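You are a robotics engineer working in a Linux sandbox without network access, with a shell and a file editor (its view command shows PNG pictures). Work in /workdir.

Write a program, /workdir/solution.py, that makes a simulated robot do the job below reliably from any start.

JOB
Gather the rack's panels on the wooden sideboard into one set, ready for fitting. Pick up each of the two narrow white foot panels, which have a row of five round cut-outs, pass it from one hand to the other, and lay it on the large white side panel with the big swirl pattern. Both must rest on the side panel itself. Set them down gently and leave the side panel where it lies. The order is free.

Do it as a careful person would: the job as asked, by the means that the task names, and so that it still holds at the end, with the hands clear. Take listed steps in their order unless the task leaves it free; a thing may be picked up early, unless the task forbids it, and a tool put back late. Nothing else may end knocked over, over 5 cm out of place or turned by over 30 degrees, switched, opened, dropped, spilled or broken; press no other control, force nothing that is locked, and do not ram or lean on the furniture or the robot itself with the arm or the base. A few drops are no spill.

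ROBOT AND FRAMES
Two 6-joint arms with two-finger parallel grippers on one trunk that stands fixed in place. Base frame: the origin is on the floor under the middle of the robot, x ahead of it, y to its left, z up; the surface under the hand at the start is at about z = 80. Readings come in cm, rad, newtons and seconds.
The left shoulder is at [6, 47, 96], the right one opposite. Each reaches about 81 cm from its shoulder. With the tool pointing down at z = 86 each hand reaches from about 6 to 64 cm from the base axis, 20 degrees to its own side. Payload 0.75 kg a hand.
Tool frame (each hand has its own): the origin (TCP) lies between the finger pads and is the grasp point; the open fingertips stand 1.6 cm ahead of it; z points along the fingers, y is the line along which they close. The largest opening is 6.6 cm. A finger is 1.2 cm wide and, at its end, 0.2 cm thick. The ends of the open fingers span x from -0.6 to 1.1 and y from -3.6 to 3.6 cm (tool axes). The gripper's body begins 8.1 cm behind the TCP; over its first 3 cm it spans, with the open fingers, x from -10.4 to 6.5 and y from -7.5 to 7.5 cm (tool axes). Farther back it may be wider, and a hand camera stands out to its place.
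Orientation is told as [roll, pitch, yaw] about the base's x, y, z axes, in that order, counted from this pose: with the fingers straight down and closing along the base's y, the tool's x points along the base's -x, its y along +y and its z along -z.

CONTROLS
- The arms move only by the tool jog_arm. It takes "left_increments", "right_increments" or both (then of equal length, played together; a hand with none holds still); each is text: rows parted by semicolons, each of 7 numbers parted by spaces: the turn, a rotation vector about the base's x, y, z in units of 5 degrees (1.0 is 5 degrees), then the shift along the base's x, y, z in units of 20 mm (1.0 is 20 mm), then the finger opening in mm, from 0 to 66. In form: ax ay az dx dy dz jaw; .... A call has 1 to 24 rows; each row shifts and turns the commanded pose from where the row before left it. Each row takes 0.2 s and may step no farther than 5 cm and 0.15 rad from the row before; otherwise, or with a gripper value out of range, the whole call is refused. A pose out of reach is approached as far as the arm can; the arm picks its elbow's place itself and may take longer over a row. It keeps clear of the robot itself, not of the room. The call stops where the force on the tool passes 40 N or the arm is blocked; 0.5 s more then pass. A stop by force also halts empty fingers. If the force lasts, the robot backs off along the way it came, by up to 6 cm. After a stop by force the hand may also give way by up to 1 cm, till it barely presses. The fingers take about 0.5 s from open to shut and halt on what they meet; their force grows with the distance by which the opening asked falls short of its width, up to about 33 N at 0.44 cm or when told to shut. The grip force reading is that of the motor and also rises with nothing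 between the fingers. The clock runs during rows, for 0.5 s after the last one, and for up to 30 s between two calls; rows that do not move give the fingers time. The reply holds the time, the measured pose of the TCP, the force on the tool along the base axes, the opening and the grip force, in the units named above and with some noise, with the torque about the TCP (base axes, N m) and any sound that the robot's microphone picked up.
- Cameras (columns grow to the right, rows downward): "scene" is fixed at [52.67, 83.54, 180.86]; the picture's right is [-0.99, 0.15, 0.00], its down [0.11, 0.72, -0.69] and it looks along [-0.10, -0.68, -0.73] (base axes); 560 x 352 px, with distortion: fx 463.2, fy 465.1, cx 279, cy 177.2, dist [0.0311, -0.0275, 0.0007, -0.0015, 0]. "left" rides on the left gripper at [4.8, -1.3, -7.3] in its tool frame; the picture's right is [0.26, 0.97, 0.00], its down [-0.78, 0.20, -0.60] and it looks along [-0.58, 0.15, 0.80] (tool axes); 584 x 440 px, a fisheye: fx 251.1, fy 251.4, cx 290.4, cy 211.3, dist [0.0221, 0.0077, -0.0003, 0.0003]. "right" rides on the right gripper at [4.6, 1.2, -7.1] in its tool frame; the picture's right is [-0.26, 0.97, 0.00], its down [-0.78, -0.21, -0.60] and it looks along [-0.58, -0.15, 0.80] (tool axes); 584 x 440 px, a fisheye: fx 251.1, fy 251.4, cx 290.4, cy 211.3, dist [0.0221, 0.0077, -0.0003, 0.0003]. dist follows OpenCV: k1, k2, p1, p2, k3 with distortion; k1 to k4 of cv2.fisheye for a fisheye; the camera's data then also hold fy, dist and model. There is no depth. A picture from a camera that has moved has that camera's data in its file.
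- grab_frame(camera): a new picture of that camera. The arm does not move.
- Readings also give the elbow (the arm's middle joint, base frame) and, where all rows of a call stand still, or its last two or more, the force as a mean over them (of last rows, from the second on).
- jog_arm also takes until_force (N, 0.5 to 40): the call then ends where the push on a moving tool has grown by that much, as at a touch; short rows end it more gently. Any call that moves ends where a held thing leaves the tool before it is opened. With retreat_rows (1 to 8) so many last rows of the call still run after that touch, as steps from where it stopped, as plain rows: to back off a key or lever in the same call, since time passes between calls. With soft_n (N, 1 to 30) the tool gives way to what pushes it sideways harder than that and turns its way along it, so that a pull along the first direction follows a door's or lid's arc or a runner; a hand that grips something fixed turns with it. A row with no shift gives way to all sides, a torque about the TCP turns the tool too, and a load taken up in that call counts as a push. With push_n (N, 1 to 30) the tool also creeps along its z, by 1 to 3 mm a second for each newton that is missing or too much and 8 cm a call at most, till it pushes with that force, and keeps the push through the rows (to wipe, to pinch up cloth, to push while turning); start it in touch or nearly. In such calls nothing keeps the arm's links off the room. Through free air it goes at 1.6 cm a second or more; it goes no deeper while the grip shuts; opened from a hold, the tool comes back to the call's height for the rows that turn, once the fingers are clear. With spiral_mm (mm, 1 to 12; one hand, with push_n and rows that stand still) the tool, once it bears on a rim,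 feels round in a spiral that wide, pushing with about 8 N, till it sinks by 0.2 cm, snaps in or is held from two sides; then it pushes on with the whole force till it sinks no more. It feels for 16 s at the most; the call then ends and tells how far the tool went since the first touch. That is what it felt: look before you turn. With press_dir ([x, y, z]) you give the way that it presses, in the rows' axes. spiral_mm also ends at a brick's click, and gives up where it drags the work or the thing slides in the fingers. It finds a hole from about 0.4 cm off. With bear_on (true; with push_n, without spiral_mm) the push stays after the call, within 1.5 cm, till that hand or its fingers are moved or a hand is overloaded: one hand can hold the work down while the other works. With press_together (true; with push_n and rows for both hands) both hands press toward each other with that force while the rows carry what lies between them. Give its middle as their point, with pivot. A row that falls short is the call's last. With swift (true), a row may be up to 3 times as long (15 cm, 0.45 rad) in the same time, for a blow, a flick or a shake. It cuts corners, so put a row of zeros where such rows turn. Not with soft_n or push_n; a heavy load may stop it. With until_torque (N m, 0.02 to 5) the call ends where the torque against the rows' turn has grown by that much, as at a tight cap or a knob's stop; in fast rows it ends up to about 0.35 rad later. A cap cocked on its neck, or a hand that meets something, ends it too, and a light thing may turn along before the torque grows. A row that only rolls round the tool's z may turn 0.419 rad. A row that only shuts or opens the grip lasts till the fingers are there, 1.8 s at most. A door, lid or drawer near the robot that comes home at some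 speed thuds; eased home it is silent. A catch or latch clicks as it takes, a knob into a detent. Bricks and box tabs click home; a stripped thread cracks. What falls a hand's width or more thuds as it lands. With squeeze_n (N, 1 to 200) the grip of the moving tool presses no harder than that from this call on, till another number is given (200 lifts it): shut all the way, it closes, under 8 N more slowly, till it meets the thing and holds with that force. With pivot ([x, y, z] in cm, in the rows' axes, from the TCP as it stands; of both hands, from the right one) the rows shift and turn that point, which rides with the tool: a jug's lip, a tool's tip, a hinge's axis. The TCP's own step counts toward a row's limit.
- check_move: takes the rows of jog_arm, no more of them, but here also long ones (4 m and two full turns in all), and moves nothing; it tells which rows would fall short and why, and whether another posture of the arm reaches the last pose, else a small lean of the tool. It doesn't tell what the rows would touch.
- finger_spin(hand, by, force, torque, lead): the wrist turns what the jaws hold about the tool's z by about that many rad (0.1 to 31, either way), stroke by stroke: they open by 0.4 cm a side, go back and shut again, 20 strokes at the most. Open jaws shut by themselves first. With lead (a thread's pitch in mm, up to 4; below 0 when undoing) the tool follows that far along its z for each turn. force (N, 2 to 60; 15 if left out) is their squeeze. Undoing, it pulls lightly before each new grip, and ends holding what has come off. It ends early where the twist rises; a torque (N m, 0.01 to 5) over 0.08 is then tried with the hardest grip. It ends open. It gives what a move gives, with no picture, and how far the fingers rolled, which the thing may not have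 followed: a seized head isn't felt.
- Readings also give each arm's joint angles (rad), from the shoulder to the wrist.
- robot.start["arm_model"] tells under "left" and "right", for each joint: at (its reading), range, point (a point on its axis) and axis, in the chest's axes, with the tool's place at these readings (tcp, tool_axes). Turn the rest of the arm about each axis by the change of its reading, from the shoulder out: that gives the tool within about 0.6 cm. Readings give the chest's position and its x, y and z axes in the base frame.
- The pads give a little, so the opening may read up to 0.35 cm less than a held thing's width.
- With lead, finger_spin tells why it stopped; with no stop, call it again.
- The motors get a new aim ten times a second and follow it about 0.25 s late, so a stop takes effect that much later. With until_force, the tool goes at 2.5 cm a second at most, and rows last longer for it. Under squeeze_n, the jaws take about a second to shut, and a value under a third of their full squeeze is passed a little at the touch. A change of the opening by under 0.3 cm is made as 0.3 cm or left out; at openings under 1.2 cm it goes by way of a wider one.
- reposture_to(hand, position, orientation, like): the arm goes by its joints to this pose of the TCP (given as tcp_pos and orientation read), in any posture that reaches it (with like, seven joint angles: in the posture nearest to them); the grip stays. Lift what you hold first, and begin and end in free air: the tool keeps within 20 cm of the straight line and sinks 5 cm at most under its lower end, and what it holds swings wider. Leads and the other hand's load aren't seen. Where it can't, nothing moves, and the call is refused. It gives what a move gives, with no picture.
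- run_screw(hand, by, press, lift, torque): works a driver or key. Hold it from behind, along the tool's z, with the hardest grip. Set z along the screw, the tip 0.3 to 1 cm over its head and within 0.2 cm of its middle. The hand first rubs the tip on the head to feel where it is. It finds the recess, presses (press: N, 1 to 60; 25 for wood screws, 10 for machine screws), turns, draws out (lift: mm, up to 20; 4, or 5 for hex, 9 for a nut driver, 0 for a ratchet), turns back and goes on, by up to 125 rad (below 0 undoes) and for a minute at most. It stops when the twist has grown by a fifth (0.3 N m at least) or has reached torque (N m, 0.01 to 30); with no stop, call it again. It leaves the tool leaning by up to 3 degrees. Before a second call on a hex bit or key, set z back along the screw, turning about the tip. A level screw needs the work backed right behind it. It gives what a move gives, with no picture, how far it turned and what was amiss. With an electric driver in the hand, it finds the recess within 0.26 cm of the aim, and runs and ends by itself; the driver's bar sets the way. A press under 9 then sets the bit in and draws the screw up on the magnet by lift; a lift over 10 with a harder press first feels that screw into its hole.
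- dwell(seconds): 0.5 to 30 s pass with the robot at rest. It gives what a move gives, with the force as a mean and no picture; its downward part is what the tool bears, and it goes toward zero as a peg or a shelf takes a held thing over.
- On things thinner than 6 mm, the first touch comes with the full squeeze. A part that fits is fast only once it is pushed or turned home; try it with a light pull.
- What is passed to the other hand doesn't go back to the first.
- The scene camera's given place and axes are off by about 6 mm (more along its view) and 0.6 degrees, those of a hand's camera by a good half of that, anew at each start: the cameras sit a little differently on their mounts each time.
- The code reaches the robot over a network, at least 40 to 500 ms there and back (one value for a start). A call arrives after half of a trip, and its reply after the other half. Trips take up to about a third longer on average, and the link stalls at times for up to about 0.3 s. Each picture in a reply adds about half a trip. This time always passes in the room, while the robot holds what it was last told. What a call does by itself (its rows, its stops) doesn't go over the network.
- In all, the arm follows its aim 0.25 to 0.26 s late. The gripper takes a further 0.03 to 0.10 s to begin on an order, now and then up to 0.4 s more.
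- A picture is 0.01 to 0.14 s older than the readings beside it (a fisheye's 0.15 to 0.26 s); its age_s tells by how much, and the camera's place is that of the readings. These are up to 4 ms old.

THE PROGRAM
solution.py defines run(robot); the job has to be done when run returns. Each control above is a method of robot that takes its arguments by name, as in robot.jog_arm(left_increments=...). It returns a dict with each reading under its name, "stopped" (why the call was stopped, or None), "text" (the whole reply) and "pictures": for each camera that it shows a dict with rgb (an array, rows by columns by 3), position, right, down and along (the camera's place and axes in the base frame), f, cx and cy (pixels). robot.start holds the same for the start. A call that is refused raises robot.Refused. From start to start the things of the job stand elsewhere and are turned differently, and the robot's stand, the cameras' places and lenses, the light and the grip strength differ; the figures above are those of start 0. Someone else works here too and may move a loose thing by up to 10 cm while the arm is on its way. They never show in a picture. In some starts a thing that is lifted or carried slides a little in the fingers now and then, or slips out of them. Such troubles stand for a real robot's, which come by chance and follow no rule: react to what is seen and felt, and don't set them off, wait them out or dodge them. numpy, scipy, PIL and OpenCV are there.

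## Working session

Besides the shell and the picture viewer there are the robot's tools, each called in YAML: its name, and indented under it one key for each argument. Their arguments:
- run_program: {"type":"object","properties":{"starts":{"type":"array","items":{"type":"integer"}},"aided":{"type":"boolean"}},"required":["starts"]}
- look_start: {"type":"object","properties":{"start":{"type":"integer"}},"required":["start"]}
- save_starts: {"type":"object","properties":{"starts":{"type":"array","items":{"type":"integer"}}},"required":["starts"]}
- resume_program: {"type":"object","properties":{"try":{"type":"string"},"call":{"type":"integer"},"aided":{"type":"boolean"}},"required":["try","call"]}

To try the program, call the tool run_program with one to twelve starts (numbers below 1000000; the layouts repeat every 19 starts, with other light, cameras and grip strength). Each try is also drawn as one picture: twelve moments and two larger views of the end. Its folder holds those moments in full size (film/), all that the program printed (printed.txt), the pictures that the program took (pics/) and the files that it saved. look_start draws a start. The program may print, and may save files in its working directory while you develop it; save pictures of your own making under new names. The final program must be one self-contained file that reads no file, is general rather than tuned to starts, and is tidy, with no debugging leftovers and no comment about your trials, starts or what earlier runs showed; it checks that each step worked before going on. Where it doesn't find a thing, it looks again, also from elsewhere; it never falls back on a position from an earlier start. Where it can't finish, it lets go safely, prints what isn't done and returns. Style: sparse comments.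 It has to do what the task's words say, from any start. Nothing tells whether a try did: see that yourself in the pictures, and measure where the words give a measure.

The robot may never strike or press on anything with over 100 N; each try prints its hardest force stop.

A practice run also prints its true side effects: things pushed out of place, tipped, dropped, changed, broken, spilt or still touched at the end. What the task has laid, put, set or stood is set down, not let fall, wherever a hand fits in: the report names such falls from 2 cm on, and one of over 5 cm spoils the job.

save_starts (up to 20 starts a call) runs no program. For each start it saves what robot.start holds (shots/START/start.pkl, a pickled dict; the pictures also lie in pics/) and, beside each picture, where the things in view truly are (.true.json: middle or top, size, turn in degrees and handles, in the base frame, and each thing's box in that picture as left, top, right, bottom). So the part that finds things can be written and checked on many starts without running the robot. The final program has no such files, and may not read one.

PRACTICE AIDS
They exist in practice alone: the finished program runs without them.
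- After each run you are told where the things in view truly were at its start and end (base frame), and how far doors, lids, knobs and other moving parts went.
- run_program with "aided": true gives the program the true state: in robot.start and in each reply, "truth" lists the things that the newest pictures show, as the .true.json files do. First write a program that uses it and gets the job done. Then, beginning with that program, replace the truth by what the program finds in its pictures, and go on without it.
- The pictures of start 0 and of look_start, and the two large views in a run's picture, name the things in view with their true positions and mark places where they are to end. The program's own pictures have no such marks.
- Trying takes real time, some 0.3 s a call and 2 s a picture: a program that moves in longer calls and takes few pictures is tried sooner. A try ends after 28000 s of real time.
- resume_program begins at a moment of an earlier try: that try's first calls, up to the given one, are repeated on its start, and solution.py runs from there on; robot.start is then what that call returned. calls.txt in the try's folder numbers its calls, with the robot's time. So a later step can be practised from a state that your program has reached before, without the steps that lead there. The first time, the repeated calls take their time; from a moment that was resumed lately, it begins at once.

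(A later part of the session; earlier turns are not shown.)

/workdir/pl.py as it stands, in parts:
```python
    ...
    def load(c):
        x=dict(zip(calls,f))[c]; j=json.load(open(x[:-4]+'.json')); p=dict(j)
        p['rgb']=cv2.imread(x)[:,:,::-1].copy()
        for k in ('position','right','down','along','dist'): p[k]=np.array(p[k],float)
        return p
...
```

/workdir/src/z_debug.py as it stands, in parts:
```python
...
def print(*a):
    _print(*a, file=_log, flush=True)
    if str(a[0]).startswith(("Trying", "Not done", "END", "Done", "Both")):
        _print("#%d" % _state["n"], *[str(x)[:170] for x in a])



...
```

```bash
cd /workdir && cat src/e_job.py src/z_debug.py
```

```text
# ---------------------------------------------------------------- the job

def rests_well(laid):
    """Whether a foot panel, given in the side panel's frame, lies flat across both rims."""
    corners = apply(laid, [(x, y, 0) for x in (-SIDE_RIM, SIDE_RIM) for y in (-FOOT_RIM, FOOT_RIM)])
    return (abs(laid[0, 3]) < 2.2 and abs(laid[1, 0]) < 0.15 and np.all(abs(corners[:, 1]) < 14)
            and np.all(abs(corners[:, 2] - LAID_Z) < 0.8))


class Job:
    def __init__(self, robot):
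        self.robot = robot
        self.arms = []
        self.arms += [Arm(robot, hand, self.arms) for hand in ("left", "right")]
        self.side = self.wall_x = None
        self.passed = set()         # hands that have been passed their foot panel
        self.laid = {}              # by the hand that laid it: a foot panel in the side panel's frame
        self.loose = None           # last known pose of the foot panel in work

    # ------------------------------------------------------------ finding

    def scene(self):
        return View(self.robot.grab_frame(camera="scene")["pictures"]["scene"])

    def find_side(self, scene):
        board = flat(50, 0, TABLE_Z + FLOOR)
        side = scene.best(SIDE, board, (22, 45), heights=(0,))
        for y in (0, 15, -15):
            for arm in self.arms:
                if side is None:
                    arm.move(arm.viewpoint(board[:3, 3] + [0, y + 14 * arm.side, 0]))
                    side = arm.look().best(SIDE, board, (22, 45))
        if side is None:
            raise Trouble("the side panel is not to be seen")
        self.side = levelled(side, TABLE_Z + FLOOR)
        self.wall_x = side[0, 3] + WALL
        self.arms[1].lamp_y = side[1, 3] - LAMP_Y

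    def is_loose(self, foot):
        others = [self.side @ laid for laid in self.laid.values()]
        return not any(norm(foot[:3, 3] - T[:3, 3]) < 6 and abs(foot[:3, 0] @ T[:3, 1]) < 0.15 for T in others)

    def guess_foot(self, arm, scene):
        """Where the scene camera sees a foot panel on this arm's side, else the middle of that side."""
        area = flat(*self.side[:3, 3] + [0, 33 * arm.side, 0])
        foot = scene.best(FOOT, area, (20, 28), heights=(0,), accept=self.is_loose)
        return area if foot is None else foot

    def find_foot(self, arm):
        centre = np.r_[self.loose[:2, 3], TABLE_Z + FLOOR]
        for by in ((0, 0), (-6, -12), (-6, 12), (4, 0), (0, -24), (0, 24)):
            point = centre + [by[0], by[1] * arm.side, 0]
            arm.move(arm.viewpoint(point), jaw=WIDE)
            foot = arm.look().best(FOOT, flat(*point), (20, 24), heights=(-1.5, 1.5, 4), accept=self.is_loose)
            if foot is not None:
                return foot
        raise Trouble("the foot panel is not to be seen")

    def see_again(self, arm, foot):
        view = arm.look()
        for room, swing in (((4, 4), 0.2), ((14, 14), 1.0)):
            seen = view.best(FOOT, foot, room, swing, (-1.5, 0, 1.5), self.is_loose)
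            if seen is not None:
                return facing(seen, foot[:3, 0])
        return None

    # ------------------------------------------------------------ taking

    def take(self, arm, foot, depth, ease):
        """Bring the fingers down astride the rim, looking again at each height, and pinch it."""
        heights, stage, pushes = (9.0, 3.8, 1.5, depth), 0, 0
        for _ in range(16):
            if stage == 0:
                if arm.stretch(arm.grip(foot, 0)) > REACH + 1:
                    raise Trouble("the foot panel is out of reach")
                arm.move(arm.grip(foot, heights[0]), jaw=WIDE)
            seen = self.see_again(arm, foot)
            if seen is None:
                raise Trouble("the foot panel is no longer in view")
            moved = gap(seen, foot) > (4 if stage == 0 else 2)
            self.loose = foot = seen
            along, across, height = arm.off_grip(foot)
            if moved or (stage > 1 and abs(across) > 1.0):
                if height < 6:
                    arm.rise(7.5 - height, speed=2.0)
                stage = pushes = 0
                continue
            if stage == 3 and height < 0.42:
                arm.set_jaw(0, ease)
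                arm.held = inv(arm.tool) @ foot
                return self.check_grip(arm)
            if stage == 0 or (abs(along) < 1.0 and abs(across) < 0.6):
                stage = min(stage + 1, 3)
            pushes += stage == 3
            if pushes > 3:
                break
            arm.nudge(arm.grip(foot, heights[stage]), jaw=NARROW, speed=2.0 if stage < 2 else 0.7)
        raise Trouble("the fingers did not get down to the rim")

    def check_grip(self, arm):
        """Make sure that the panel is in the fingers, and see how it sits there."""
        if not arm.holding:
            raise Trouble("the %s hand is empty" % arm.hand)
        seen = self.see_again(arm, arm.tool @ arm.held)
        if seen is not None:
            arm.held = inv(arm.tool) @ seen
        self.loose = arm.tool @ arm.held

    def pick(self, arm):
        foot = self.find_foot(arm)
        outward = foot[:3, 3] - arm.shoulder
        self.take(arm, facing(foot, outward + [norm(outward), 0, 0]), 0.0, 0.7)

    def carry(self, arm, goal):
        """Lift the panel and swing it to the goal, with its ends short of the wall."""
        for _ in range(3):
            start = arm.tool @ arm.held
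            start = shifted(start, [0, 0, max(0.0, CARRY_Z - start[2, 3])])
            limit = max(self.wall_x - 3, farthest(start), farthest(goal))
            halfway = flat(*(start[:3, 3] + goal[:3, 3]) / 2, (yaw_of(start) + yaw_of(goal)) / 2)
            path = [shifted(T, [min(0, limit - farthest(T)), 0, 0]) for T in in_steps([start, halfway, goal], 2.5)]
            arm.follow([T @ inv(arm.held) for T in path], speed=3.0)
            self.check_grip(arm)
            if norm(self.loose[:3, 3] - goal[:3, 3]) < 2.5 and tilt_of(self.loose) < 0.08:
                break

    def let_go(self, arm, ease=0.0):
        arm.set_jaw(NARROW, ease)
        arm.held = None
        arm.follow([shifted(arm.aim, [0, 0, z]) for z in (0.8, 1.6, 2.4, 3.4, 4.8, 9)])

    def park(self, arm):
        arm.move(arm.viewpoint(self.side[:3, 3] + [0, 33 * arm.side, 0]), jaw=WIDE, rest=0)

    def hand_over(self, giver, taker):
        self.carry(giver, flat(min(self.side[0, 3] - 4, 46), 0, CARRY_Z, -giver.side * np.pi / 2))
        self.take(taker, self.loose @ flat(0, 0, 0, np.pi), 0.1, 0.3)
        self.passed.add(taker)
        self.let_go(giver)
        self.park(giver)
        self.check_grip(taker)

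    # ------------------------------------------------------------ laying

    def watch(self, watcher, foot):
        """The poses of the side panel and of a foot panel above it, from one picture."""
        view = watcher.look()
        foot = view.best(FOOT, foot, (6, 6), 0.3, (-2, 0, 2), self.is_loose)
        if foot is None:
            raise Trouble("the foot panel does not show above the side panel")
        view.hide(foot)
        for arm, laid in self.laid.items():
            other = view.best(FOOT, self.side @ laid, (5, 5), 0.3)
            if other is not None:
                view.hide(other)
        side = view.best(SIDE, self.side, (12, 12))
        if side is None:
            raise Trouble("the side panel does not show")
        side = facing(side, [1, 0, 0])
        return side, facing(foot, side[:3, 0])

    def free_place(self, arm):
        """This arm's half of the side panel, clear of the pegs of a foot panel in the other half."""
        y = SLOT
        for laid in self.laid.values():
            pegs = apply(laid, [(u, v, 0) for u in (-17, 17) for v in (-PEG, PEG)])
            y = max(y, np.max(arm.side * pegs[:, 1]) + PEG + 1.6)
        return flat(0, arm.side * min(y, 9.6), LAID_Z)

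    def lay(self, arm, watcher):
        """Set the panel down across the rims while the free hand's camera watches."""
        place = self.free_place(arm)
        self.carry(arm, levelled(facing(self.side, [1, 0, 0]) @ place, CARRY_Z))
        watcher.move(watcher.viewpoint(apply(self.side, [0, 0, 2]), 30.0), jaw=WIDE)
        heights, stage, pushes = (4.0, 1.5, -0.3), 0, 0
        foot = self.loose
        for _ in range(12):
            side, foot = self.watch(watcher, foot)
            off = inv(side @ place) @ foot
            ends = apply(off, [[-SIDE_RIM, 0, 0], [SIDE_RIM, 0, 0]])
            if stage == 2 and ends[:, 2].max() < 0.5:
                break
            if off[2, 3] < heights[stage] + 1.5 and abs(ends[:, 1]).max() < 0.7 and abs(off[0, 3]) < 0.9:
                stage = min(stage + 1, 2)
            pushes += stage == 2
            if pushes > 3:
                raise Trouble("the foot panel does not come down on the rims")
            goal = side @ place @ flat(0, 0, heights[stage])
            arm.nudge(arm.tool @ arm.held @ inv(foot) @ goal @ inv(arm.held), speed=(1.2, 0.8, 0.35)[stage])
            foot, self.loose = goal, arm.tool @ arm.held
            if not arm.holding:
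                raise Trouble("the %s hand is empty" % arm.hand)
        else:
            raise Trouble("the foot panel did not get to its place")
        self.let_go(arm, 0.9)
        side, foot = self.watch(watcher, foot)
        if not rests_well(inv(side) @ foot):
            raise Trouble("the foot panel does not rest flat on the rims")
        self.laid[arm] = inv(side) @ foot
        self.park(arm)

    # ------------------------------------------------------------ the whole

    def back_off(self, giver, taker):
        """After trouble: leave the panel in one hand at most, and take empty hands out of the way."""
        for arm in self.arms:
            if arm.held is not None:
                self.loose = arm.tool @ arm.held
        if taker.holding and not giver.holding:
            self.passed.add(taker)
        keeper = taker if taker in self.passed else giver
        for arm in self.arms:
            if not (arm is keeper and arm.holding and arm.held is not None):
                if arm.jaw < WIDE:
                    self.let_go(arm, 0.7)
                self.park(arm)

    def transfer(self, giver, taker):
        for attempt in range(8):
            try:
                if attempt:
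                    self.back_off(giver, taker)
                if taker not in self.passed:
                    if not giver.holding:
                        self.pick(giver)
                    self.hand_over(giver, taker)
                elif not taker.holding:
                    self.pick(taker)
                return self.lay(taker, giver)
            except Trouble as trouble:
                print("Trying again:", trouble)
        raise Trouble("too many tries")

    def do(self):
        scene = View(self.robot.start["pictures"]["scene"])
        self.find_side(scene)
        left, right = self.arms
        self.park(right)
        for giver, taker in ((left, right), (right, left)):
            self.loose = self.guess_foot(giver, scene)
            self.transfer(giver, taker)
            self.park(giver)


def run(robot):
    try:
        Job(robot).do()
    except Trouble as trouble:
        print("Not done:", trouble)


# ---- development hooks (not part of the final program)
import time as _time, pickle as _pickle
np.set_printoptions(suppress=True, precision=2, linewidth=220)
_state = {"n": 0, "truth": None, "t": 0, "jogs": []}
_print, _log = print, open("log.txt", "w")


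def print(*a):
    _print(*a, file=_log, flush=True)
    if str(a[0]).startswith(("Trying", "Not done", "END", "Done", "Both")):
        _print("#%d" % _state["n"], *[str(x)[:170] for x in a])



def _fmt(T):
    e = np.degrees(Rotation.from_matrix(T[:3, :3]).as_euler("xyz"))
    return "[%.2f %.2f %.2f | r%.1f p%.1f y%.1f]" % (*T[:3, 3], *e)


class _Spy:
    def __init__(self, robot):
        self._r, self.start, self.Refused = robot, robot.start, robot.Refused

    def __getattr__(self, name):
        f = getattr(self._r, name)

        def call(**kw):
            r = f(**kw)
            _state["n"] += 1
            _state["t"] = r.get("t", _state["t"])
            if name == "grab_frame":
                tr = [(t["name"][6:10], t["centre"], t["yaw"], t["tilt"]) for t in r.get("truth", []) if "panel" in t["name"] and "goal" not in t["name"]]
                if tr != _state["truth"] and tr:
                    print("      TRUTH", tr)
                _state["truth"] = tr
                print("  #%d pic %s" % (_state["n"], kw["camera"]))
            elif name == "jog_arm":
                _state["jogs"].append((kw, {k: v for k, v in r.items() if k != "pictures"}))
                for h in ("left", "right"):
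                    if h + "_increments" in kw:
                        print("  #%d t%.1f %s rows%d -> %s F%s w%.2f g%.0f %s" % (_state["n"], r["t"], h[0], kw[h + "_increments"].count(";") + 1, r[h + "_tcp_pos"], r[h + "_ft_force"], r[h + "_width"], r[h + "_gripper_force"], r["stopped"] or ""))
                extra = [l for l in r["text"].splitlines() if not l.startswith(("t:", "left_", "right_", "chest", "left joints", "right joints", "stop"))]
                if extra:
                    print("      TEXT", extra)
            return r
        return call


_find = View.find
def _find2(self, model, *a, **k):
    t0 = _time.process_time()
    fits = _find(self, model, *a, **k)
    print("      find %s %.1fs" % ("FOOT" if model is FOOT else "SIDE", _time.process_time() - t0), " ".join("%d/%.2f/%d %s" % (f.score, f.quality, f.count, _fmt(f.T)) for f in fits[:1]), [int(f.score) for f in fits[1:]])
    return fits
View.find = _find2

_off = Arm.off_grip
def _off2(self, panel):
    o = _off(self, panel)
    print("      off_grip", o, np.degrees(turn_of(panel[:3, :3].T @ self.tool[:3, :3] @ self.grip(panel, 0)[:3, :3].T @ panel[:3, :3])))
    return o
Arm.off_grip = _off2


def _wrap(name):
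    f = getattr(Job, name)

    def g(self, *a, **k):
        print("==", name, " ".join(x.hand if isinstance(x, Arm) else _fmt(x) if isinstance(x, np.ndarray) and x.shape == (4, 4) else "" for x in a))
        r = f(self, *a, **k)
        if name == "check_grip":
            a[0].off_grip(self.loose)
        if name == "watch" and r is not None:
            print("      REL", _fmt(inv(r[0]) @ r[1]))
        return r
    setattr(Job, name, g)


for _n in ("find_foot", "take", "check_grip", "carry", "let_go", "hand_over", "watch", "lay", "park", "back_off", "inspect", "put_down"):
    if hasattr(Job, _n):
        _wrap(_n)
_run = run


def run(robot):
    try:
        _run(_Spy(robot))
    finally:
        _pickle.dump(({k: v for k, v in robot.start.items() if k != "pictures"}, _state["jogs"]), open("jogs.pkl", "wb"))
    print("END t", _state["t"], "calls", _state["n"])
```

```bash
cd /workdir && cat mot.py pl.py mont.py dev.py; cat tmp/fr2.py; ls tmp runs tries 2>/dev/null
```

```text
import numpy as np
from scipy.spatial.transform import Rotation as Rot
R0=np.diag([-1.,1,-1])
def mk(p,R):
    T=np.eye(4);T[:3,:3]=R;T[:3,3]=p;return T
def rpy(r,p,y): return Rot.from_euler('xyz',[r,p,y]).as_matrix()@R0
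def rv(R): return Rot.from_matrix(R).as_rotvec()
def ex(v): return Rot.from_rotvec(v).as_matrix()
inv=np.linalg.inv
J=[0,1,3,4,5,6]
class Kin:
    def __init__(s,st,h):
        m=st['arm_model'][h]
        s.at=np.array(m['at'])[J]; s.ax=np.array(m['axis'])[J]; s.ax/=np.linalg.norm(s.ax,axis=1,keepdims=True)
        c=np.array(st['chest position']); s.pt=np.array(m['point'])[J]+c
        s.T=mk(np.array(m['tcp'])+c,Rot.from_matrix(np.array(m['tool_axes']).T).as_matrix()); s.rng=np.array(m['range'])[J]
    def fk(s,q,jac=False):
        T=np.eye(4);A=[];P=[]
        for a,p,R in zip(s.ax,s.pt,ex(s.ax*(q-s.at)[:,None])):
            A.append(T[:3,:3]@a);P.append(T[:3,:3]@p+T[:3,3]);T=T@mk(p-R@p,R)
        T=T@s.T
        if jac: return T,np.vstack([np.cross(A,T[:3,3]-np.array(P)).T,np.array(A).T])
        return T
    def ik(s,T,q):
        q=q.copy()
        for _ in range(40):
            F,Jm=s.fk(q,True); e=np.r_[T[:3,3]-F[:3,3],rv(T[:3,:3]@F[:3,:3].T)]
            if np.abs(e).max()<1e-5: break
            d=np.linalg.solve(Jm,e); q+=d*min(1,0.3/np.abs(d).max())
        return q
class Arm:
    def __init__(s,robot,h):
        s.r=robot;s.h=h;s.k=Kin(robot.start,h);s.read(robot.start);s.cmd=s.T.copy();s.jaw=66;s.log=[]
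    def read(s,r):
        s.last=r;s.T=mk(r[s.h+'_tcp_pos'],rpy(*r[s.h+'_orientation']));s.q=np.array(r[s.h+'_joint angles'])[J];s.w=r[s.h+'_width']
    def go(s,T,jaw=None,v=3,w=0.12,hold=0,**kw):
        if jaw is not None: s.jaw=jaw
        dv=rv(T[:3,:3]@s.cmd[:3,:3].T);dp=T[:3,3]-s.cmd[:3,3]
        n=int(max(1,np.ceil(np.linalg.norm(dp)/v),np.ceil(np.linalg.norm(dv)/w)))
        row=' '.join('%.5f'%x for x in [*(np.degrees(dv)/5/n),*(dp/2/n),s.jaw])
        rows=[row]*n+['0 0 0 0 0 0 %g'%s.jaw]*hold
        q0=s.q.copy()
        while rows:
            r=s.r.jog_arm(**{s.h+'_increments':';'.join(rows[:24])},**kw);rows=rows[24:]
        s.cmd=T.copy();s.read(r)
        if r["stopped"]: s.cmd=s.T.copy()
        qc=s.k.ik(T,s.q);qm=s.k.ik(s.T,s.q)
        s.log.append((qc,qm,s.q.copy()))
        print(s.h[0],'t',r['t'],'cmd',T[:3,3].round(2),'err',(s.T[:3,3]-T[:3,3]).round(2),'dq',((s.q-q0)*1000).round().astype(int),'lag',((qc-qm)*1000).round().astype(int),'F',r[s.h+'_ft_force'],'w',s.w,r[s.h+'_gripper_force'],r['stopped'])
        return r
    def fine(s,T,n=3,tol=0.12):
        for _ in range(n):
            e=T[:3,3]-s.T[:3,3]
            if np.linalg.norm(e)<tol: break
            s.go(mk(s.cmd[:3,3]+e,T[:3,:3]@s.T[:3,:3].T@s.cmd[:3,:3]),hold=1)
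import cv2,numpy as np,glob,re,os,json
def pics(run):
    run=glob.glob('/workdir/runs/%s'%run)[0]
    f=[x for x in sorted(glob.glob(run+'/pics/*.png')) if '/000_' not in x]
    calls=[int(l.split()[0]) for l in open(run+'/calls.txt') if 'grab_frame' in l][-len(f):]
    def load(c):
        x=dict(zip(calls,f))[c]; j=json.load(open(x[:-4]+'.json')); p=dict(j)
        p['rgb']=cv2.imread(x)[:,:,::-1].copy()
        for k in ('position','right','down','along','dist'): p[k]=np.array(p[k],float)
        return p
    return load
def overlay(v,m,T,scale=2):
    im=cv2.resize(v.picture['rgb'],None,fx=scale,fy=scale,interpolation=cv2.INTER_CUBIC)
    sh,uv,n,z=v.edges(m,T); a,b=v.slopes(uv,n); s=(a*a-b*b)/(a*a+b*b+v.noise**2)
    for u,k,aa in zip(uv,s,a): cv2.circle(im,tuple(int(round(((x+.5)*scale-.5)*4)) for x in u),6,((0,255,0) if aa<0 else (0,200,255)) if k>0.3 else (255,0,0),-1,shift=2)
    return im
"""mont.py RUN [indices of the program's pictures, 0-based, negatives allowed] -> tmp/a.png"""
import cv2,numpy as np,glob,sys,re,os
run=glob.glob('/workdir/runs/%s*'%sys.argv[1])[0]
f=[x for x in sorted(glob.glob(run+'/pics/*.png')) if '/000_' not in x]
calls=[int(m) for m in re.findall(r'#(\d+) pic',open(run+('/log.txt' if os.path.exists(run+'/log.txt') else '/printed.txt')).read())]
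if len(calls)!=len(f): calls=[int(l.split()[0]) for l in open(run+'/calls.txt') if 'grab_frame' in l][-len(f):]
by=dict(zip(calls,f))
if __name__=='__main__':
    want=[int(a) for a in sys.argv[2:]] or calls
    ims=[]
    for c in want:
        im=np.zeros((440,584,3),np.uint8); a=cv2.imread(by[c]); im[:a.shape[0],:a.shape[1]]=a
        cv2.putText(im,'#%d %s'%(c,os.path.basename(by[c])[:-4]),(5,25),0,0.7,(0,0,255),2); ims.append(im)
    w=3 if len(ims)<=9 else 5
    w=min(w,len(ims))
    while len(ims)%w: ims.append(ims[0]*0)
    M=np.vstack([np.hstack(ims[k:k+w]) for k in range(0,len(ims),w)])
    if w==5: M=cv2.resize(M,None,fx=.6,fy=.6,interpolation=cv2.INTER_AREA)
    cv2.imwrite('/workdir/tmp/a.png',M)
import pickle, json, numpy as np, cv2
def load(i): return pickle.load(open(f'/workdir/shots/{i}/start.pkl','rb'))
def truth(i):
    out={}
    for c in ['scene','left','right']:
        for t in json.load(open(f'/workdir/shots/{i}/pics/000_{c}.true.json'))['things']:
            out[(t['name'],tuple(t['centre']))]=t
    return list(out.values())
def camR(p): return np.array([p['right'],p['down'],p['along']],float)
def proj_c(p,X):
    d=np.array(p['dist'],float)
    if p['model']=='fisheye':
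        r=np.hypot(X[...,0],X[...,1])+1e-9
        th=np.arctan2(r,X[...,2]); t2=th*th
        s=th*(1+t2*(d[0]+t2*(d[1]+t2*(d[2]+t2*d[3]))))/r
        u,v=X[...,0]*s,X[...,1]*s
    else:
        x,y=X[...,0]/X[...,2],X[...,1]/X[...,2]; r2=x*x+y*y
        k=1+r2*(d[0]+r2*(d[1]+r2*d[4]))
        u=x*k+2*d[2]*x*y+d[3]*(r2+2*x*x); v=y*k+d[2]*(r2+2*y*y)+2*d[3]*x*y
    return np.stack([p['f']*u+p['cx'],p['fy']*v+p['cy']],-1)
def proj(p,P): return proj_c(p,(np.asarray(P,float)-p['position'])@camR(p).T)
def rays_c(p,uv):
    uv=np.asarray(uv,float).reshape(-1,1,2)
    K=np.array([[p['f'],0,p['cx']],[0,p['fy'],p['cy']],[0,0,1]])
    if p['model']=='fisheye':
        x=(uv[:,0,0]-p['cx'])/p['f']; y=(uv[:,0,1]-p['cy'])/p['fy']; r=np.hypot(x,y)+1e-12
        th=r.copy(); d=p['dist']
        for _ in range(10):
            t2=th*th; th=r/(1+t2*(d[0]+t2*(d[1]+t2*(d[2]+t2*d[3]))))
        return np.stack([np.sin(th)*x/r,np.sin(th)*y/r,np.cos(th)],-1)
    n=cv2.undistortPoints(uv,K,np.array(p['dist'],float))[:,0]
    v=np.c_[n,np.ones(len(n))]; return v/np.linalg.norm(v,axis=1,keepdims=True)
def rays(p,uv): return rays_c(p,uv)@camR(p)
def onz(p,uv,z):
    r=rays(p,uv); return np.array(p['position'])+r*((z-p['position'][2])/r[:,2])[:,None]
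def rect(p,x0,x1,y0,y1,z,res):
    xs=np.arange(x1,x0,-res); ys=np.arange(y1,y0,-res)
    Y,X=np.meshgrid(ys,xs)
    uv=proj(p,np.stack([X,Y,0*X+z],-1)).astype(np.float32)
    return cv2.remap(p['rgb'],uv[...,0],uv[...,1],cv2.INTER_CUBIC)
def tri(obs):
    A=np.zeros((3,3));b=np.zeros(3)
    for o,r in obs:
        M=np.eye(3)-np.outer(r,r);A+=M;b+=M@o
    return np.linalg.solve(A,b)
import sys; sys.path.insert(0,'/workdir/tmp')
from fr import *
for run in sys.argv[1:]:
  for h in ('left','right'):
    S=series(run,h); A=[];y=[]
    for o in S:
        if 'out of reach' in o['text']: break
        for j in range(6):
            if abs(o['dq'][j])>0.015 and np.abs(o['dq']).max()<0.4:
                row=np.zeros(15); row[j]=np.sign(o['dq'][j]); row[6+j]=1; row[12:]=o['Ji'][j,:3]; A.append(row); y.append(o['lag'][j])
    A=np.array(A);y=np.array(y); x=np.linalg.lstsq(A,y,rcond=None)[0]; r=y-A@x
    print(run[-7:],h[0],'b',x[:6]*1000,'c',x[6:12]*1000,'bias',x[12:].round(2).tolist(),'res',np.array([r[A[:,6+j]>0].std() for j in range(6)])*1000)
runs:
002_start0
003_start0
004_start0
005_start0
006_start0
007_start0
007_start1
007_start13
007_start2
008_start1
008_start13
008_start2

tmp:
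Ts.pkl
a.png
b.png
c.png
fing.py
fr.py
fr2.py
fs.py
lamp.py
m0.png
m1.png
m2.png
m3.png
t1.py
t2.py
t3.py
t4.py
```

```bash
cd /workdir && cat tmp/fr.py; python3 tmp/fr2.py 008_start1 008_start13 008_start2 2>&1 | tail -8; python3 -c "
import pickle,numpy as np
s=pickle.load(open('shots/0/start.pkl','rb'))
print(s['arm_model']); print(s['text'][:1500])
"; ls runs/007_start2 runs/007_start2/film; cat tmp/t1.py
```

```text
import sys,pickle; sys.path.insert(0,'/workdir')
from mot import *
np.set_printoptions(suppress=True,precision=1,linewidth=220)
def series(run,h):
    st,jogs=pickle.load(open(run+'/jogs.pkl','rb'))
    k=Kin(st,h); aim=mk(st[h+'_tcp_pos'],R0); q0=np.array(st[h+'_joint angles'])[J]; out=[]
    for kw,r in jogs:
        if h+'_increments' not in kw: continue
        rows=np.array([[float(x) for x in row.split()] for row in kw[h+'_increments'].split(';')])
        for row in rows: aim=mk(aim[:3,3]+2*row[3:6],ex(np.radians(5*row[:3]))@aim[:3,:3])
        T=mk(r[h+'_tcp_pos'],rpy(*r[h+'_orientation'])); q=np.array(r[h+'_joint angles'])[J]
        qm=k.ik(T,q); qc=k.ik(aim,q); _,Jm=k.fk(q,True)
        tau=Jm.T@np.r_[np.array(r[h+'_ft_force'])/100,r[h+'_torque']]
        out.append(dict(dq=q-q0,lag=qc-qm,tau=tau,q=q,fkerr=qm-q,still=not np.any(rows[:,:6]),text=r['text'],Ji=np.linalg.inv(Jm),T=T)); q0=q
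    return out
if __name__=='__main__':
    for o in series(sys.argv[1],sys.argv[2]):
        print('dq',(o['dq']*1000).round().astype(int),'\tlag',(o['lag']*1000).round().astype(int),'\ttau',(o['tau']*[10,10,10,100,100,100]).round().astype(int),'\tfk',(o['fkerr']*1000).round().astype(int),'S' if o['still'] else '','OUT' if 'out of reach' in o['text'] else '')
Traceback (most recent call last):
  File "/workdir/tmp/fr2.py", line 5, in <module>
    S=series(run,h); A=[];y=[]
  File "/workdir/tmp/fr.py", line 5, in series
    st,jogs=pickle.load(open(run+'/jogs.pkl','rb'))
                        ~~~~^^^^^^^^^^^^^^^^^^^^^^
FileNotFoundError: [Errno 2] No such file or directory: '008_start1/jogs.pkl'
{'left': {'at': [-0.74526, 0.04276, 0.0, 1.5029, -0.00297, 1.6345, -0.74543], 'range': [[-3.05433, 3.05433], [-1.81514, 1.22173], [0.0, 0.0], [0.03491, 3.10669], [-3.05433, 3.05433], [-1.8326, 2.19911], [-3.05433, 3.05433]], 'point': [[6.0, 47.0, -4.8], [6.0, 47.0, 0.0], [6.0, 47.0, 0.0], [11.31, 51.9, 29.72], [26.01, 65.46, 30.22], [33.35, 72.24, 30.47], [33.03, 71.99, 20.0]], 'axis': [[0.0, 0.0, -1.0], [-0.6782, 0.7349, 0.0], [0.0, 0.0, 0.0], [-0.6782, 0.7349, 0.0], [-0.7346, -0.678, -0.0251], [-0.6783, 0.7348, 0.003], [0.0304, 0.024, 0.9992]], 'slides': [False, False, False, False, False, False, False], 'tcp': [32.75, 71.76, 10.51], 'tool_axes': [[-0.9996, -0.0006, 0.0297], [-0.0013, 0.9997, -0.024], [-0.0296, -0.024, -0.9993]]}, 'right': {'at': [0.91769, 0.34104, 0.0, 1.20742, -0.00052, 1.60378, 0.91543], 'range': [[-3.05433, 3.05433], [-1.81514, 1.22173], [0.0, 0.0], [0.03491, 3.10669], [-3.05433, 3.05433], [-1.8326, 2.19911], [-3.05433, 3.05433]], 'point': [[6.0, -47.0, -4.81], [6.0, -47.0, 0.0], [6.0, -47.0, 0.0], [15.51, -34.58, 26.28], [27.66, -18.7, 26.73], [33.73, -10.76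, 26.96], [33.67, -10.85, 16.48]], 'axis': [[0.0, 0.0, 1.0], [-0.7942, 0.6077, 0.0], [0.0, 0.0, 0.0], [-0.7942, 0.6077, 0.0], [0.6075, 0.794, 0.0225], [-0.7942, 0.6077, -0.0006], [-0.006, -0.0087, -0.9999]], 'slides': [False, False, False, False, False, False, False], 'tcp': [33.62, -10.93, 6.98], 'tool_axes': [[-1.0, -0.0014, 0.0052], [-0.0015, 1.0, -0.0087], [-0.0052, -0.0087, -0.9999]]}}
t: 0.0
left_tcp_pos: [32.75, 71.78, 106.51]
left_orientation: [-0.025, 0.03, 0.002]
left_ft_force: [-0.2, 0.0, 0.6]
left_torque: [0.03, -0.02, -0.03]
left_width: 6.59
left_gripper_force: 0.1
left_joint angles: [-0.745, 0.042, 0.0, 1.503, -0.003, 1.635, -0.745]
left_elbow: [11.29, 51.91, 125.7]
right_tcp_pos: [33.61, -10.91, 102.98]
right_orientation: [-0.009, 0.005, 0.002]
right_ft_force: [-0.5, -0.8, -0.1]
right_torque: [-0.03, 0.01, -0.01]
right_width: 6.59
right_gripper_force: 0.0
right_joint angles: [0.918, 0.34, 0.0, 1.208, 0.0, 1.604, 0.915]
right_elbow: [15.5, -34.61, 122.3]
chest position: [0.01, 0.01, 95.99]
chest axes: [[1.0, 0.0004, 0.0], [-0.0004, 1.0, 0.0], [0.0, 0.0, 1.0]]
runs/007_start2:
calls.txt
film
film.png
pics
printed.txt
solution.py

runs/007_start2/film:
00_0s.png
01_23s.png
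02_40s.png
03_63s.png
04_80s.png
05_104s.png
06_124s.png
07_155s.png
08_187s.png
09_237s.png
10_282s.png
11_331s.png
import sys,time; sys.path.insert(0,'/workdir')
from vis import *
import dev
np.set_printoptions(suppress=True,precision=1,linewidth=200)
print(len(FOOT.points),len(SIDE.points))
for i in map(int,sys.argv[1:]):
    d=dev.load(i); tr=dev.truth(i)
    for c in ['scene','left','right']:
        t0=time.time(); v=View(d['pictures'][c]); out=[]
        y0={'scene':0,'left':25,'right':-20}[c]
        for m,name in ((FOOT,'foot'),(SIDE,'side')):
            ts=[t for t in tr if name+' panel' in t['name']]
            fits=v.find(m,flat(50,y0,80.25),(22,60 if c=='scene' else 35),heights=(0,) if c=='scene' else (-1.5,1.5))
            seen=[]
            for f in fits:
                t=min(ts,key=lambda t:norm(f.T[:2,3]-t['centre'][:2])); e=f.T[:3,3]-[*t['centre'][:2],80.25]
                ye=(np.degrees(yaw_of(f.T))-t['yaw']+(90 if m is FOOT else 0)+90)%180-90
                if any(gap(f.T,s)<2 for s in seen): continue
                seen.append(f.T)
                if f.score>0 and (len(seen)<=(3 if m is FOOT else 2)): out.append('%s%s[%d q%.2f n%d %s y%.0f t%.0f]'%(name[0],'' if norm(e)<4 and abs(ye)<8 else '!!',f.score,f.quality,f.count,e,ye,np.degrees(tilt_of(f.T))))
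        print(i,c[0],'%.1fs n%.1f'%(time.time()-t0,v.noise),' '.join(out))
```

View /workdir/start0/pics/000_scene.png

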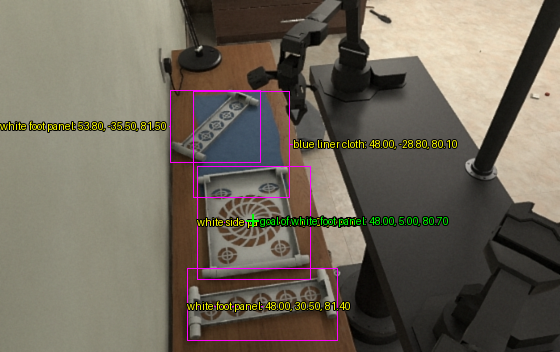

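View /workdir/runs/007_start0/film.png

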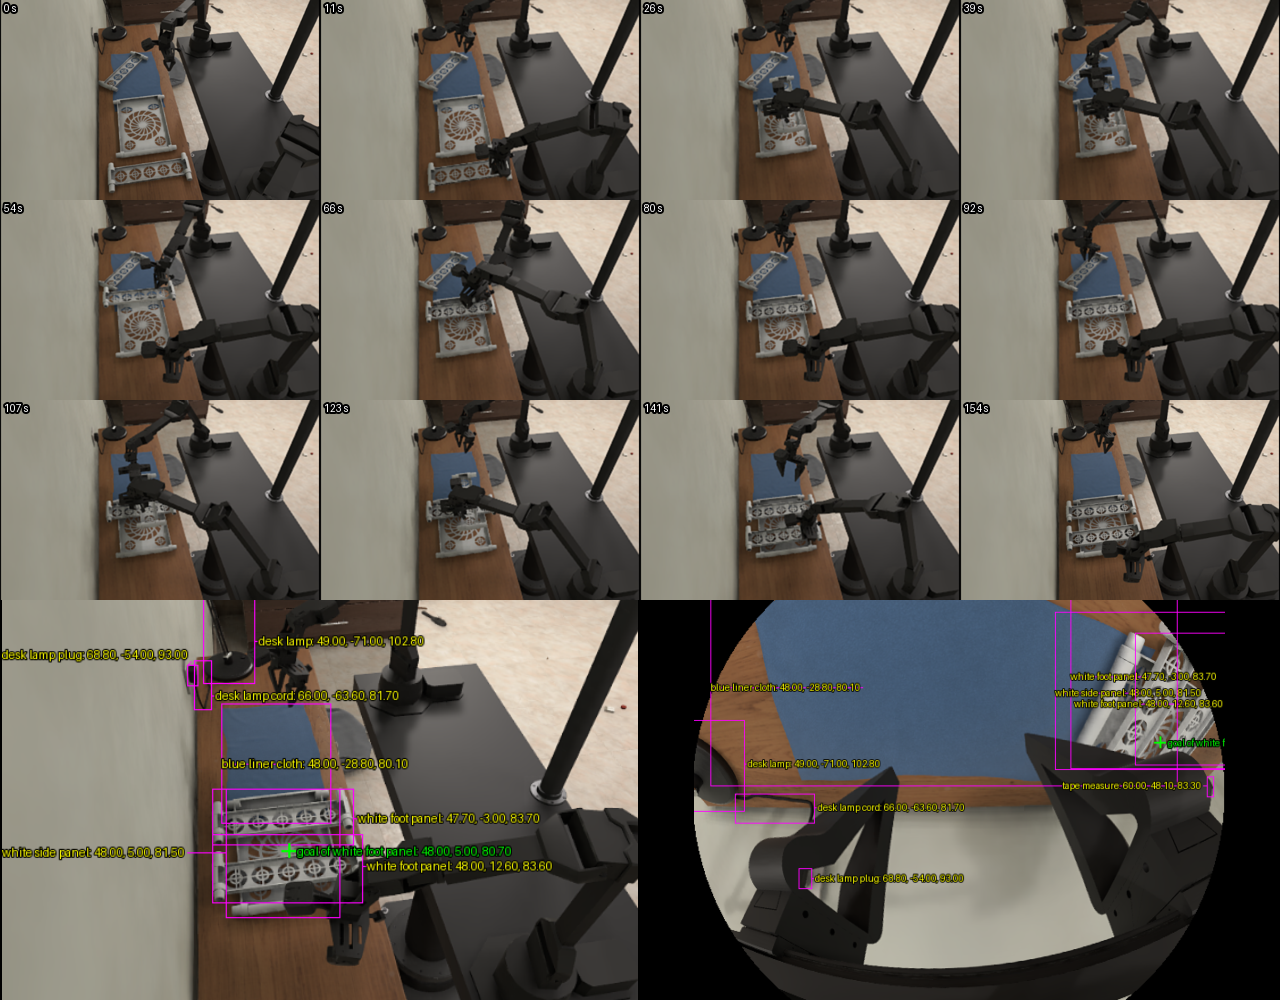

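```bash
cd /workdir && python3 tmp/fr2.py runs/008_start1 runs/008_start13 runs/008_start2 2>&1 | tail -8; cat shots/0/pics/000_scene.true.json | head -60; nproc
```

```text
numpy/_core/_methods.py:214: RuntimeWarning: invalid value encountered in scalar divide
  ret = ret.dtype.type(ret / rcount)
_start1 l b [ 1.3 -0.   8.3  4.3 -0.8  4.4] c [  20.5    0.  -215.1    7.8  -61.3    8.5] bias [-3.36, 3.85, 5.98] res [2.2 nan 4.5 3.  1.  2.9]
_start1 r b [ 3.5 19.8  8.9  3.3  6.4  3.8] c [-14.6   4.7 -27.5  -3.3   1.3  -9.9] bias [-0.74, 0.29, -0.34] res [ 6.3 11.7  7.5  4.5  9.5  6.5]
start13 l b [2.4 5.1 7.1 2.7 1.3 3. ] c [  8.4  -5.1  41.9   0.3 -91.4 -17.2] bias [-0.4, 0.52, 2.8] res [0.2 0.  6.3 0.8 1.7 1.8]
start13 r b [ 3.8 14.5  7.8  2.1  5.4  2.5] c [ -7.3   0.7 -16.3  -0.   -3.1  -5.3] bias [-0.26, 0.21, -0.26] res [4.8 9.1 4.  6.3 6.4 5.9]
_start2 l b [ 2.6 46.2 14.6  3.9  6.   4.3] c [ 18.3 -46.2 -41.  -14.   53.1  47.2] bias [0.81, 0.35, -3.95] res [0.2 0.  0.4 1.2 1.3 1.2]
_start2 r b [ 3.1 19.7  7.9  3.2  5.4  2.6] c [ -6.3  -6.1 -20.9  -2.2   1.5  -4.5] bias [-0.41, 0.03, -0.57] res [3.8 8.5 3.5 3.6 4.6 4.3]
{"time_s": 0.0, "things": [{"name": "white foot panel", "centre": [48.0, 30.5, 81.4], "size": [12.3, 34.0, 2.8], "yaw": 90.0, "tilt": 0, "foot_top_z": [80.0, 82.8], "box": [187, 268, 337, 340]}, {"name": "white side panel", "centre": [48.0, 5.0, 81.5], "size": [26.6, 34.0, 2.8], "yaw": -180.0, "tilt": 0, "foot_top_z": [80.0, 83.0], "box": [197, 166, 310, 279]}, {"name": "white foot panel", "centre": [53.8, -35.5, 81.5], "size": [12.3, 34.0, 2.8], "yaw": 141.0, "tilt": 0, "foot_top_z": [80.1, 83.0], "box": [170, 90, 260, 162]}, {"name": "blue liner cloth", "centre": [48.0, -28.8, 80.1], "corners": [[35.1, -4.6, 80.1], [35.5, -52.6, 80.1], [61.2, -53.7,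 80.1], [60.8, -5.6, 80.1]], "top_z": 80.2, "own_corners": [[61.2, -53.7, 80.1], [60.8, -5.6, 80.1], [35.1, -4.6, 80.1], [35.5, -52.6, 80.1]], "lies_open": 1.0, "box": [193, 91, 289, 197]}, {"name": "top sideboard drawer", "centre": [42.4, -15.0, 63.1], "handles": [[26.1, -15.0, 66.0]], "moves": "slides", "axis": [-1.0, 0.0, 0.0], "now": 0.0, "shut_open": [0.0, 28.8]}, {"name": "tape measure", "centre": [60.0, 48.1, 83.3], "size": [7.2, 3.2, 6.7], "yaw": -180.0, "tilt": 1, "foot_top_z": [80.0, 86.7]}]}2
```

```bash
cd /workdir && sed -n 1,75p runs/007_start2/printed.txt | cut -c1-200
```

```text
      find SIDE 0.3s 456/0.55/1303 [47.59 0.27 80.13 | r-0.1 p-0.0 y-1.0] [274, 267, -146, -231]
== park right
  #1 t2.7 r rows7 -> [41.4, -36.08, 97.49] F[14.6, 4.2, 1.0] w6.60 g0 
      find FOOT 0.3s 154/0.39/798 [47.57 25.15 80.23 | r0.0 p0.0 y-0.3] [-1, -171, -238, -255]
== find_foot left
  #2 t5.8 l rows10 -> [42.15, 29.32, 97.33] F[14.4, -8.2, 1.2] w6.60 g0 
      TRUTH [('foot', [48.0, 25.5, 81.4], 90.0, 0), ('side', [48.0, 0.0, 81.5], -180.0, 0), ('foot', [52.0, -44.8, 81.5], -65.0, 0)]
  #3 pic left
      find FOOT 0.9s 736/0.90/1047 [49.00 25.64 79.92 | r3.0 p-1.8 y-1.2] [736, 735, -32, -117, -122, -143, -178]
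== take left [49.00 25.64 79.92 | r3.0 p-1.8 y-1.2]  
  #4 t9.3 l rows6 -> [39.56, 29.0, 91.4] F[1.1, -0.7, 5.5] w6.60 g0 
  #5 pic left
      find FOOT 0.3s 677/0.90/966 [48.96 24.55 80.65 | r2.1 p-2.3 y-2.4] [677, 677, -89, -125, -126, -145]
      off_grip [-0.09  0.81  9.3 ] [0.08 0.44 0.81]
  #6 t11.8 l rows4 -> [39.92, 28.52, 85.99] F[2.1, -1.0, 7.7] w2.60 g0 
  #7 pic left
      find FOOT 0.3s 339/0.94/459 [48.56 23.95 80.65 | r1.7 p-2.2 y-3.0] [339, 339, 338, 51, -45, -58, -135]
      off_grip [0.39 0.63 3.85] [ 0.42 -0.28  0.86]
  #8 t14.0 l rows2 -> [39.5, 27.91, 85.77] F[0.4, -0.2, 6.0] w2.60 g0 
  #9 pic left
      find FOOT 0.3s 376/0.92/525 [48.59 23.90 80.71 | r1.6 p-2.2 y-3.0] [376, 376, 13, -21, -30, -76, -121]
      off_grip [-0.01  0.04  3.65] [ 0.25 -0.07  0.02]
  #10 t16.7 l rows5 -> [39.48, 27.88, 83.67] F[1.3, -1.5, 6.3] w2.60 g0 
  #11 pic left
      find FOOT 0.3s 308/0.87/463 [48.44 23.69 80.67 | r1.4 p-2.0 y-3.2] [308, 25, -12, -65, -79, -100, -124]
      off_grip [0.01 0.11 1.57] [ 0.44 -0.14  0.11]
  #12 t19.1 l rows4 -> [39.6, 27.65, 82.27] F[0.2, -2.0, 10.5] w2.60 g0 
      TRUTH [('foot', [48.1, 25.4, 81.4], 90.0, 0), ('side', [48.0, 0.0, 81.5], -180.0, 0), ('foot', [52.0, -44.8, 81.5], -65.0, 0)]
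  #13 pic left
      find FOOT 0.3s 279/0.79/472 [48.37 23.56 80.66 | r1.3 p-1.9 y-3.3] [279, -75, -76, -86, -87, -120]
      off_grip [ 0.16 -0.04  0.17] [-0.19 -0.45 -0.26]
  #14 t21.2 l rows2 -> [39.5, 27.73, 82.23] F[1.4, -0.3, -1.1] w2.60 g0 
  #15 t23.0 l rows4 -> [39.51, 27.76, 82.28] F[4.2, -2.5, 1.1] w0.21 g32 
== check_grip left
      TRUTH [('foot', [48.0, 25.5, 81.4], 91.0, 0), ('side', [48.0, 0.0, 81.5], -180.0, 0), ('foot', [52.0, -44.8, 81.5], -65.0, 0)]
  #16 pic left
      find FOOT 0.2s 226/0.96/296 [48.32 23.65 80.62 | r1.0 p-1.9 y-2.9] [225, 56, 46, -18, -20, -36, -67]
      off_grip [0.15 0.02 0.21] [-0.01 -0.13 -0.58]
== hand_over left right
== carry left [43.59 0.00 90.50 | r0.0 p0.0 y-90.0]
  #17 t29.4 l rows24 -> [47.04, 9.51, 92.46] F[-17.9, 12.8, -2.9] w0.21 g33 
  #18 t30.5 l rows1 -> [47.04, 9.34, 92.5] F[-16.8, 12.9, -3.6] w0.21 g33 
== check_grip left
      TRUTH [('foot', [44.1, 1.1, 93.1], 0.0, 5), ('side', [48.0, 0.0, 81.5], -180.0, 0), ('foot', [52.0, -44.8, 81.5], -65.0, 0)]
  #19 pic left
      find FOOT 0.1s 124/0.64/281 [43.23 0.36 90.84 | r-2.2 p-0.6 y-90.5] [124, -27]
      off_grip [0.11 0.04 0.26] [ 0.58  0.63 -0.11]
== take right [43.23 0.36 90.84 | r2.2 p0.6 y89.5]  
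  #20 t34.4 r rows12 -> [46.93, -8.78, 101.64] F[-20.8, -15.4, -8.8] w6.60 g0 
  #21 pic right
      find FOOT 0.3s 404/0.59/1033 [43.73 1.48 91.62 | r3.3 p4.4 y89.1] [398, 23, 13, -79, -86, -142, -192]
      off_grip [-1.72  0.81  7.74] [ 0.27 -3.69  0.52]
  #22 t36.9 r rows4 -> [47.53, -7.35, 97.42] F[-20.2, -16.0, -5.2] w2.60 g0 
      TRUTH [('foot', [44.1, 1.0, 93.1], 0.0, 5), ('side', [48.0, 0.0, 81.5], -180.0, 0), ('foot', [52.0, -44.8, 81.5], -65.0, 0)]
  #23 pic right
      find FOOT 0.3s 192/0.59/498 [43.65 1.48 91.67 | r4.0 p4.4 y89.4] [192, 17, -39, -65, -85, -116, -139]
      off_grip [-0.07  0.04  3.66] [-0.25 -0.18  0.45]
  #24 t39.6 r rows5 -> [47.56, -7.37, 94.83] F[8.3, 7.1, 4.8] w2.60 g0 
  #25 pic right
      find FOOT 0.3s 157/0.58/417 [43.66 1.48 91.71 | r4.4 p4.3 y89.3] [157, -30, -82, -136, -144, -165]
      off_grip [ 0.07 -0.15  1.08] [-0.4   0.51 -0.28]
  #26 t41.8 r rows3 -> [47.34, -7.42, 93.32] F[15.3, 12.3, 4.6] w2.60 g0 
      TRUTH [('foot', [44.0, 1.0, 92.7], 0.0, 3), ('side', [48.0, 0.0, 81.5], -180.0, 0), ('foot', [52.0, -44.8, 81.5], -65.0, 0)]
  #27 pic right
      find FOOT 0.2s 68/0.35/451 [43.70 1.55 90.60 | r3.9 p5.3 y88.3] [8, -29, -71, -104, -134]
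      find FOOT 0.6s 79/0.49/275 [43.78 7.61 91.03 | r3.5 p1.8 y88.5] [-7, -40, -49, -61, -65, -96, -118]
      off_grip [-5.99 -0.16  0.37] [1.17 3.17 0.35]
  #28 t45.0 r rows5 -> [47.2, -7.43, 101.43] F[-22.4, -17.5, -11.0] w2.60 g0 
Trying again: the foot panel is out of reach
== back_off left right
== let_go right 
  #29 t46.2 r rows2 -> [47.35, -7.36, 102.09] F[-21.8, -16.3, -7.9] w2.60 g0 
  #30 t47.9 r rows4 -> [47.37, -7.36, 102.1] F[-18.1, -13.7, -7.9] w2.60 g0 
  #31 t49.1 r rows8 -> [47.35, -7.37, 103.22] F[-3.4, -3.5, 0.5] w2.60 g0 
      TEXT ['right hand out of reach, approached as far as the arm can: row 2 (row 2: the arm is stretched; short by 0.5 cm and 0.0 rad)']
```

```bash
cd /workdir && python3 mont.py 007_start2 19 21 23 25 27 13
```

```text
(no output)
```

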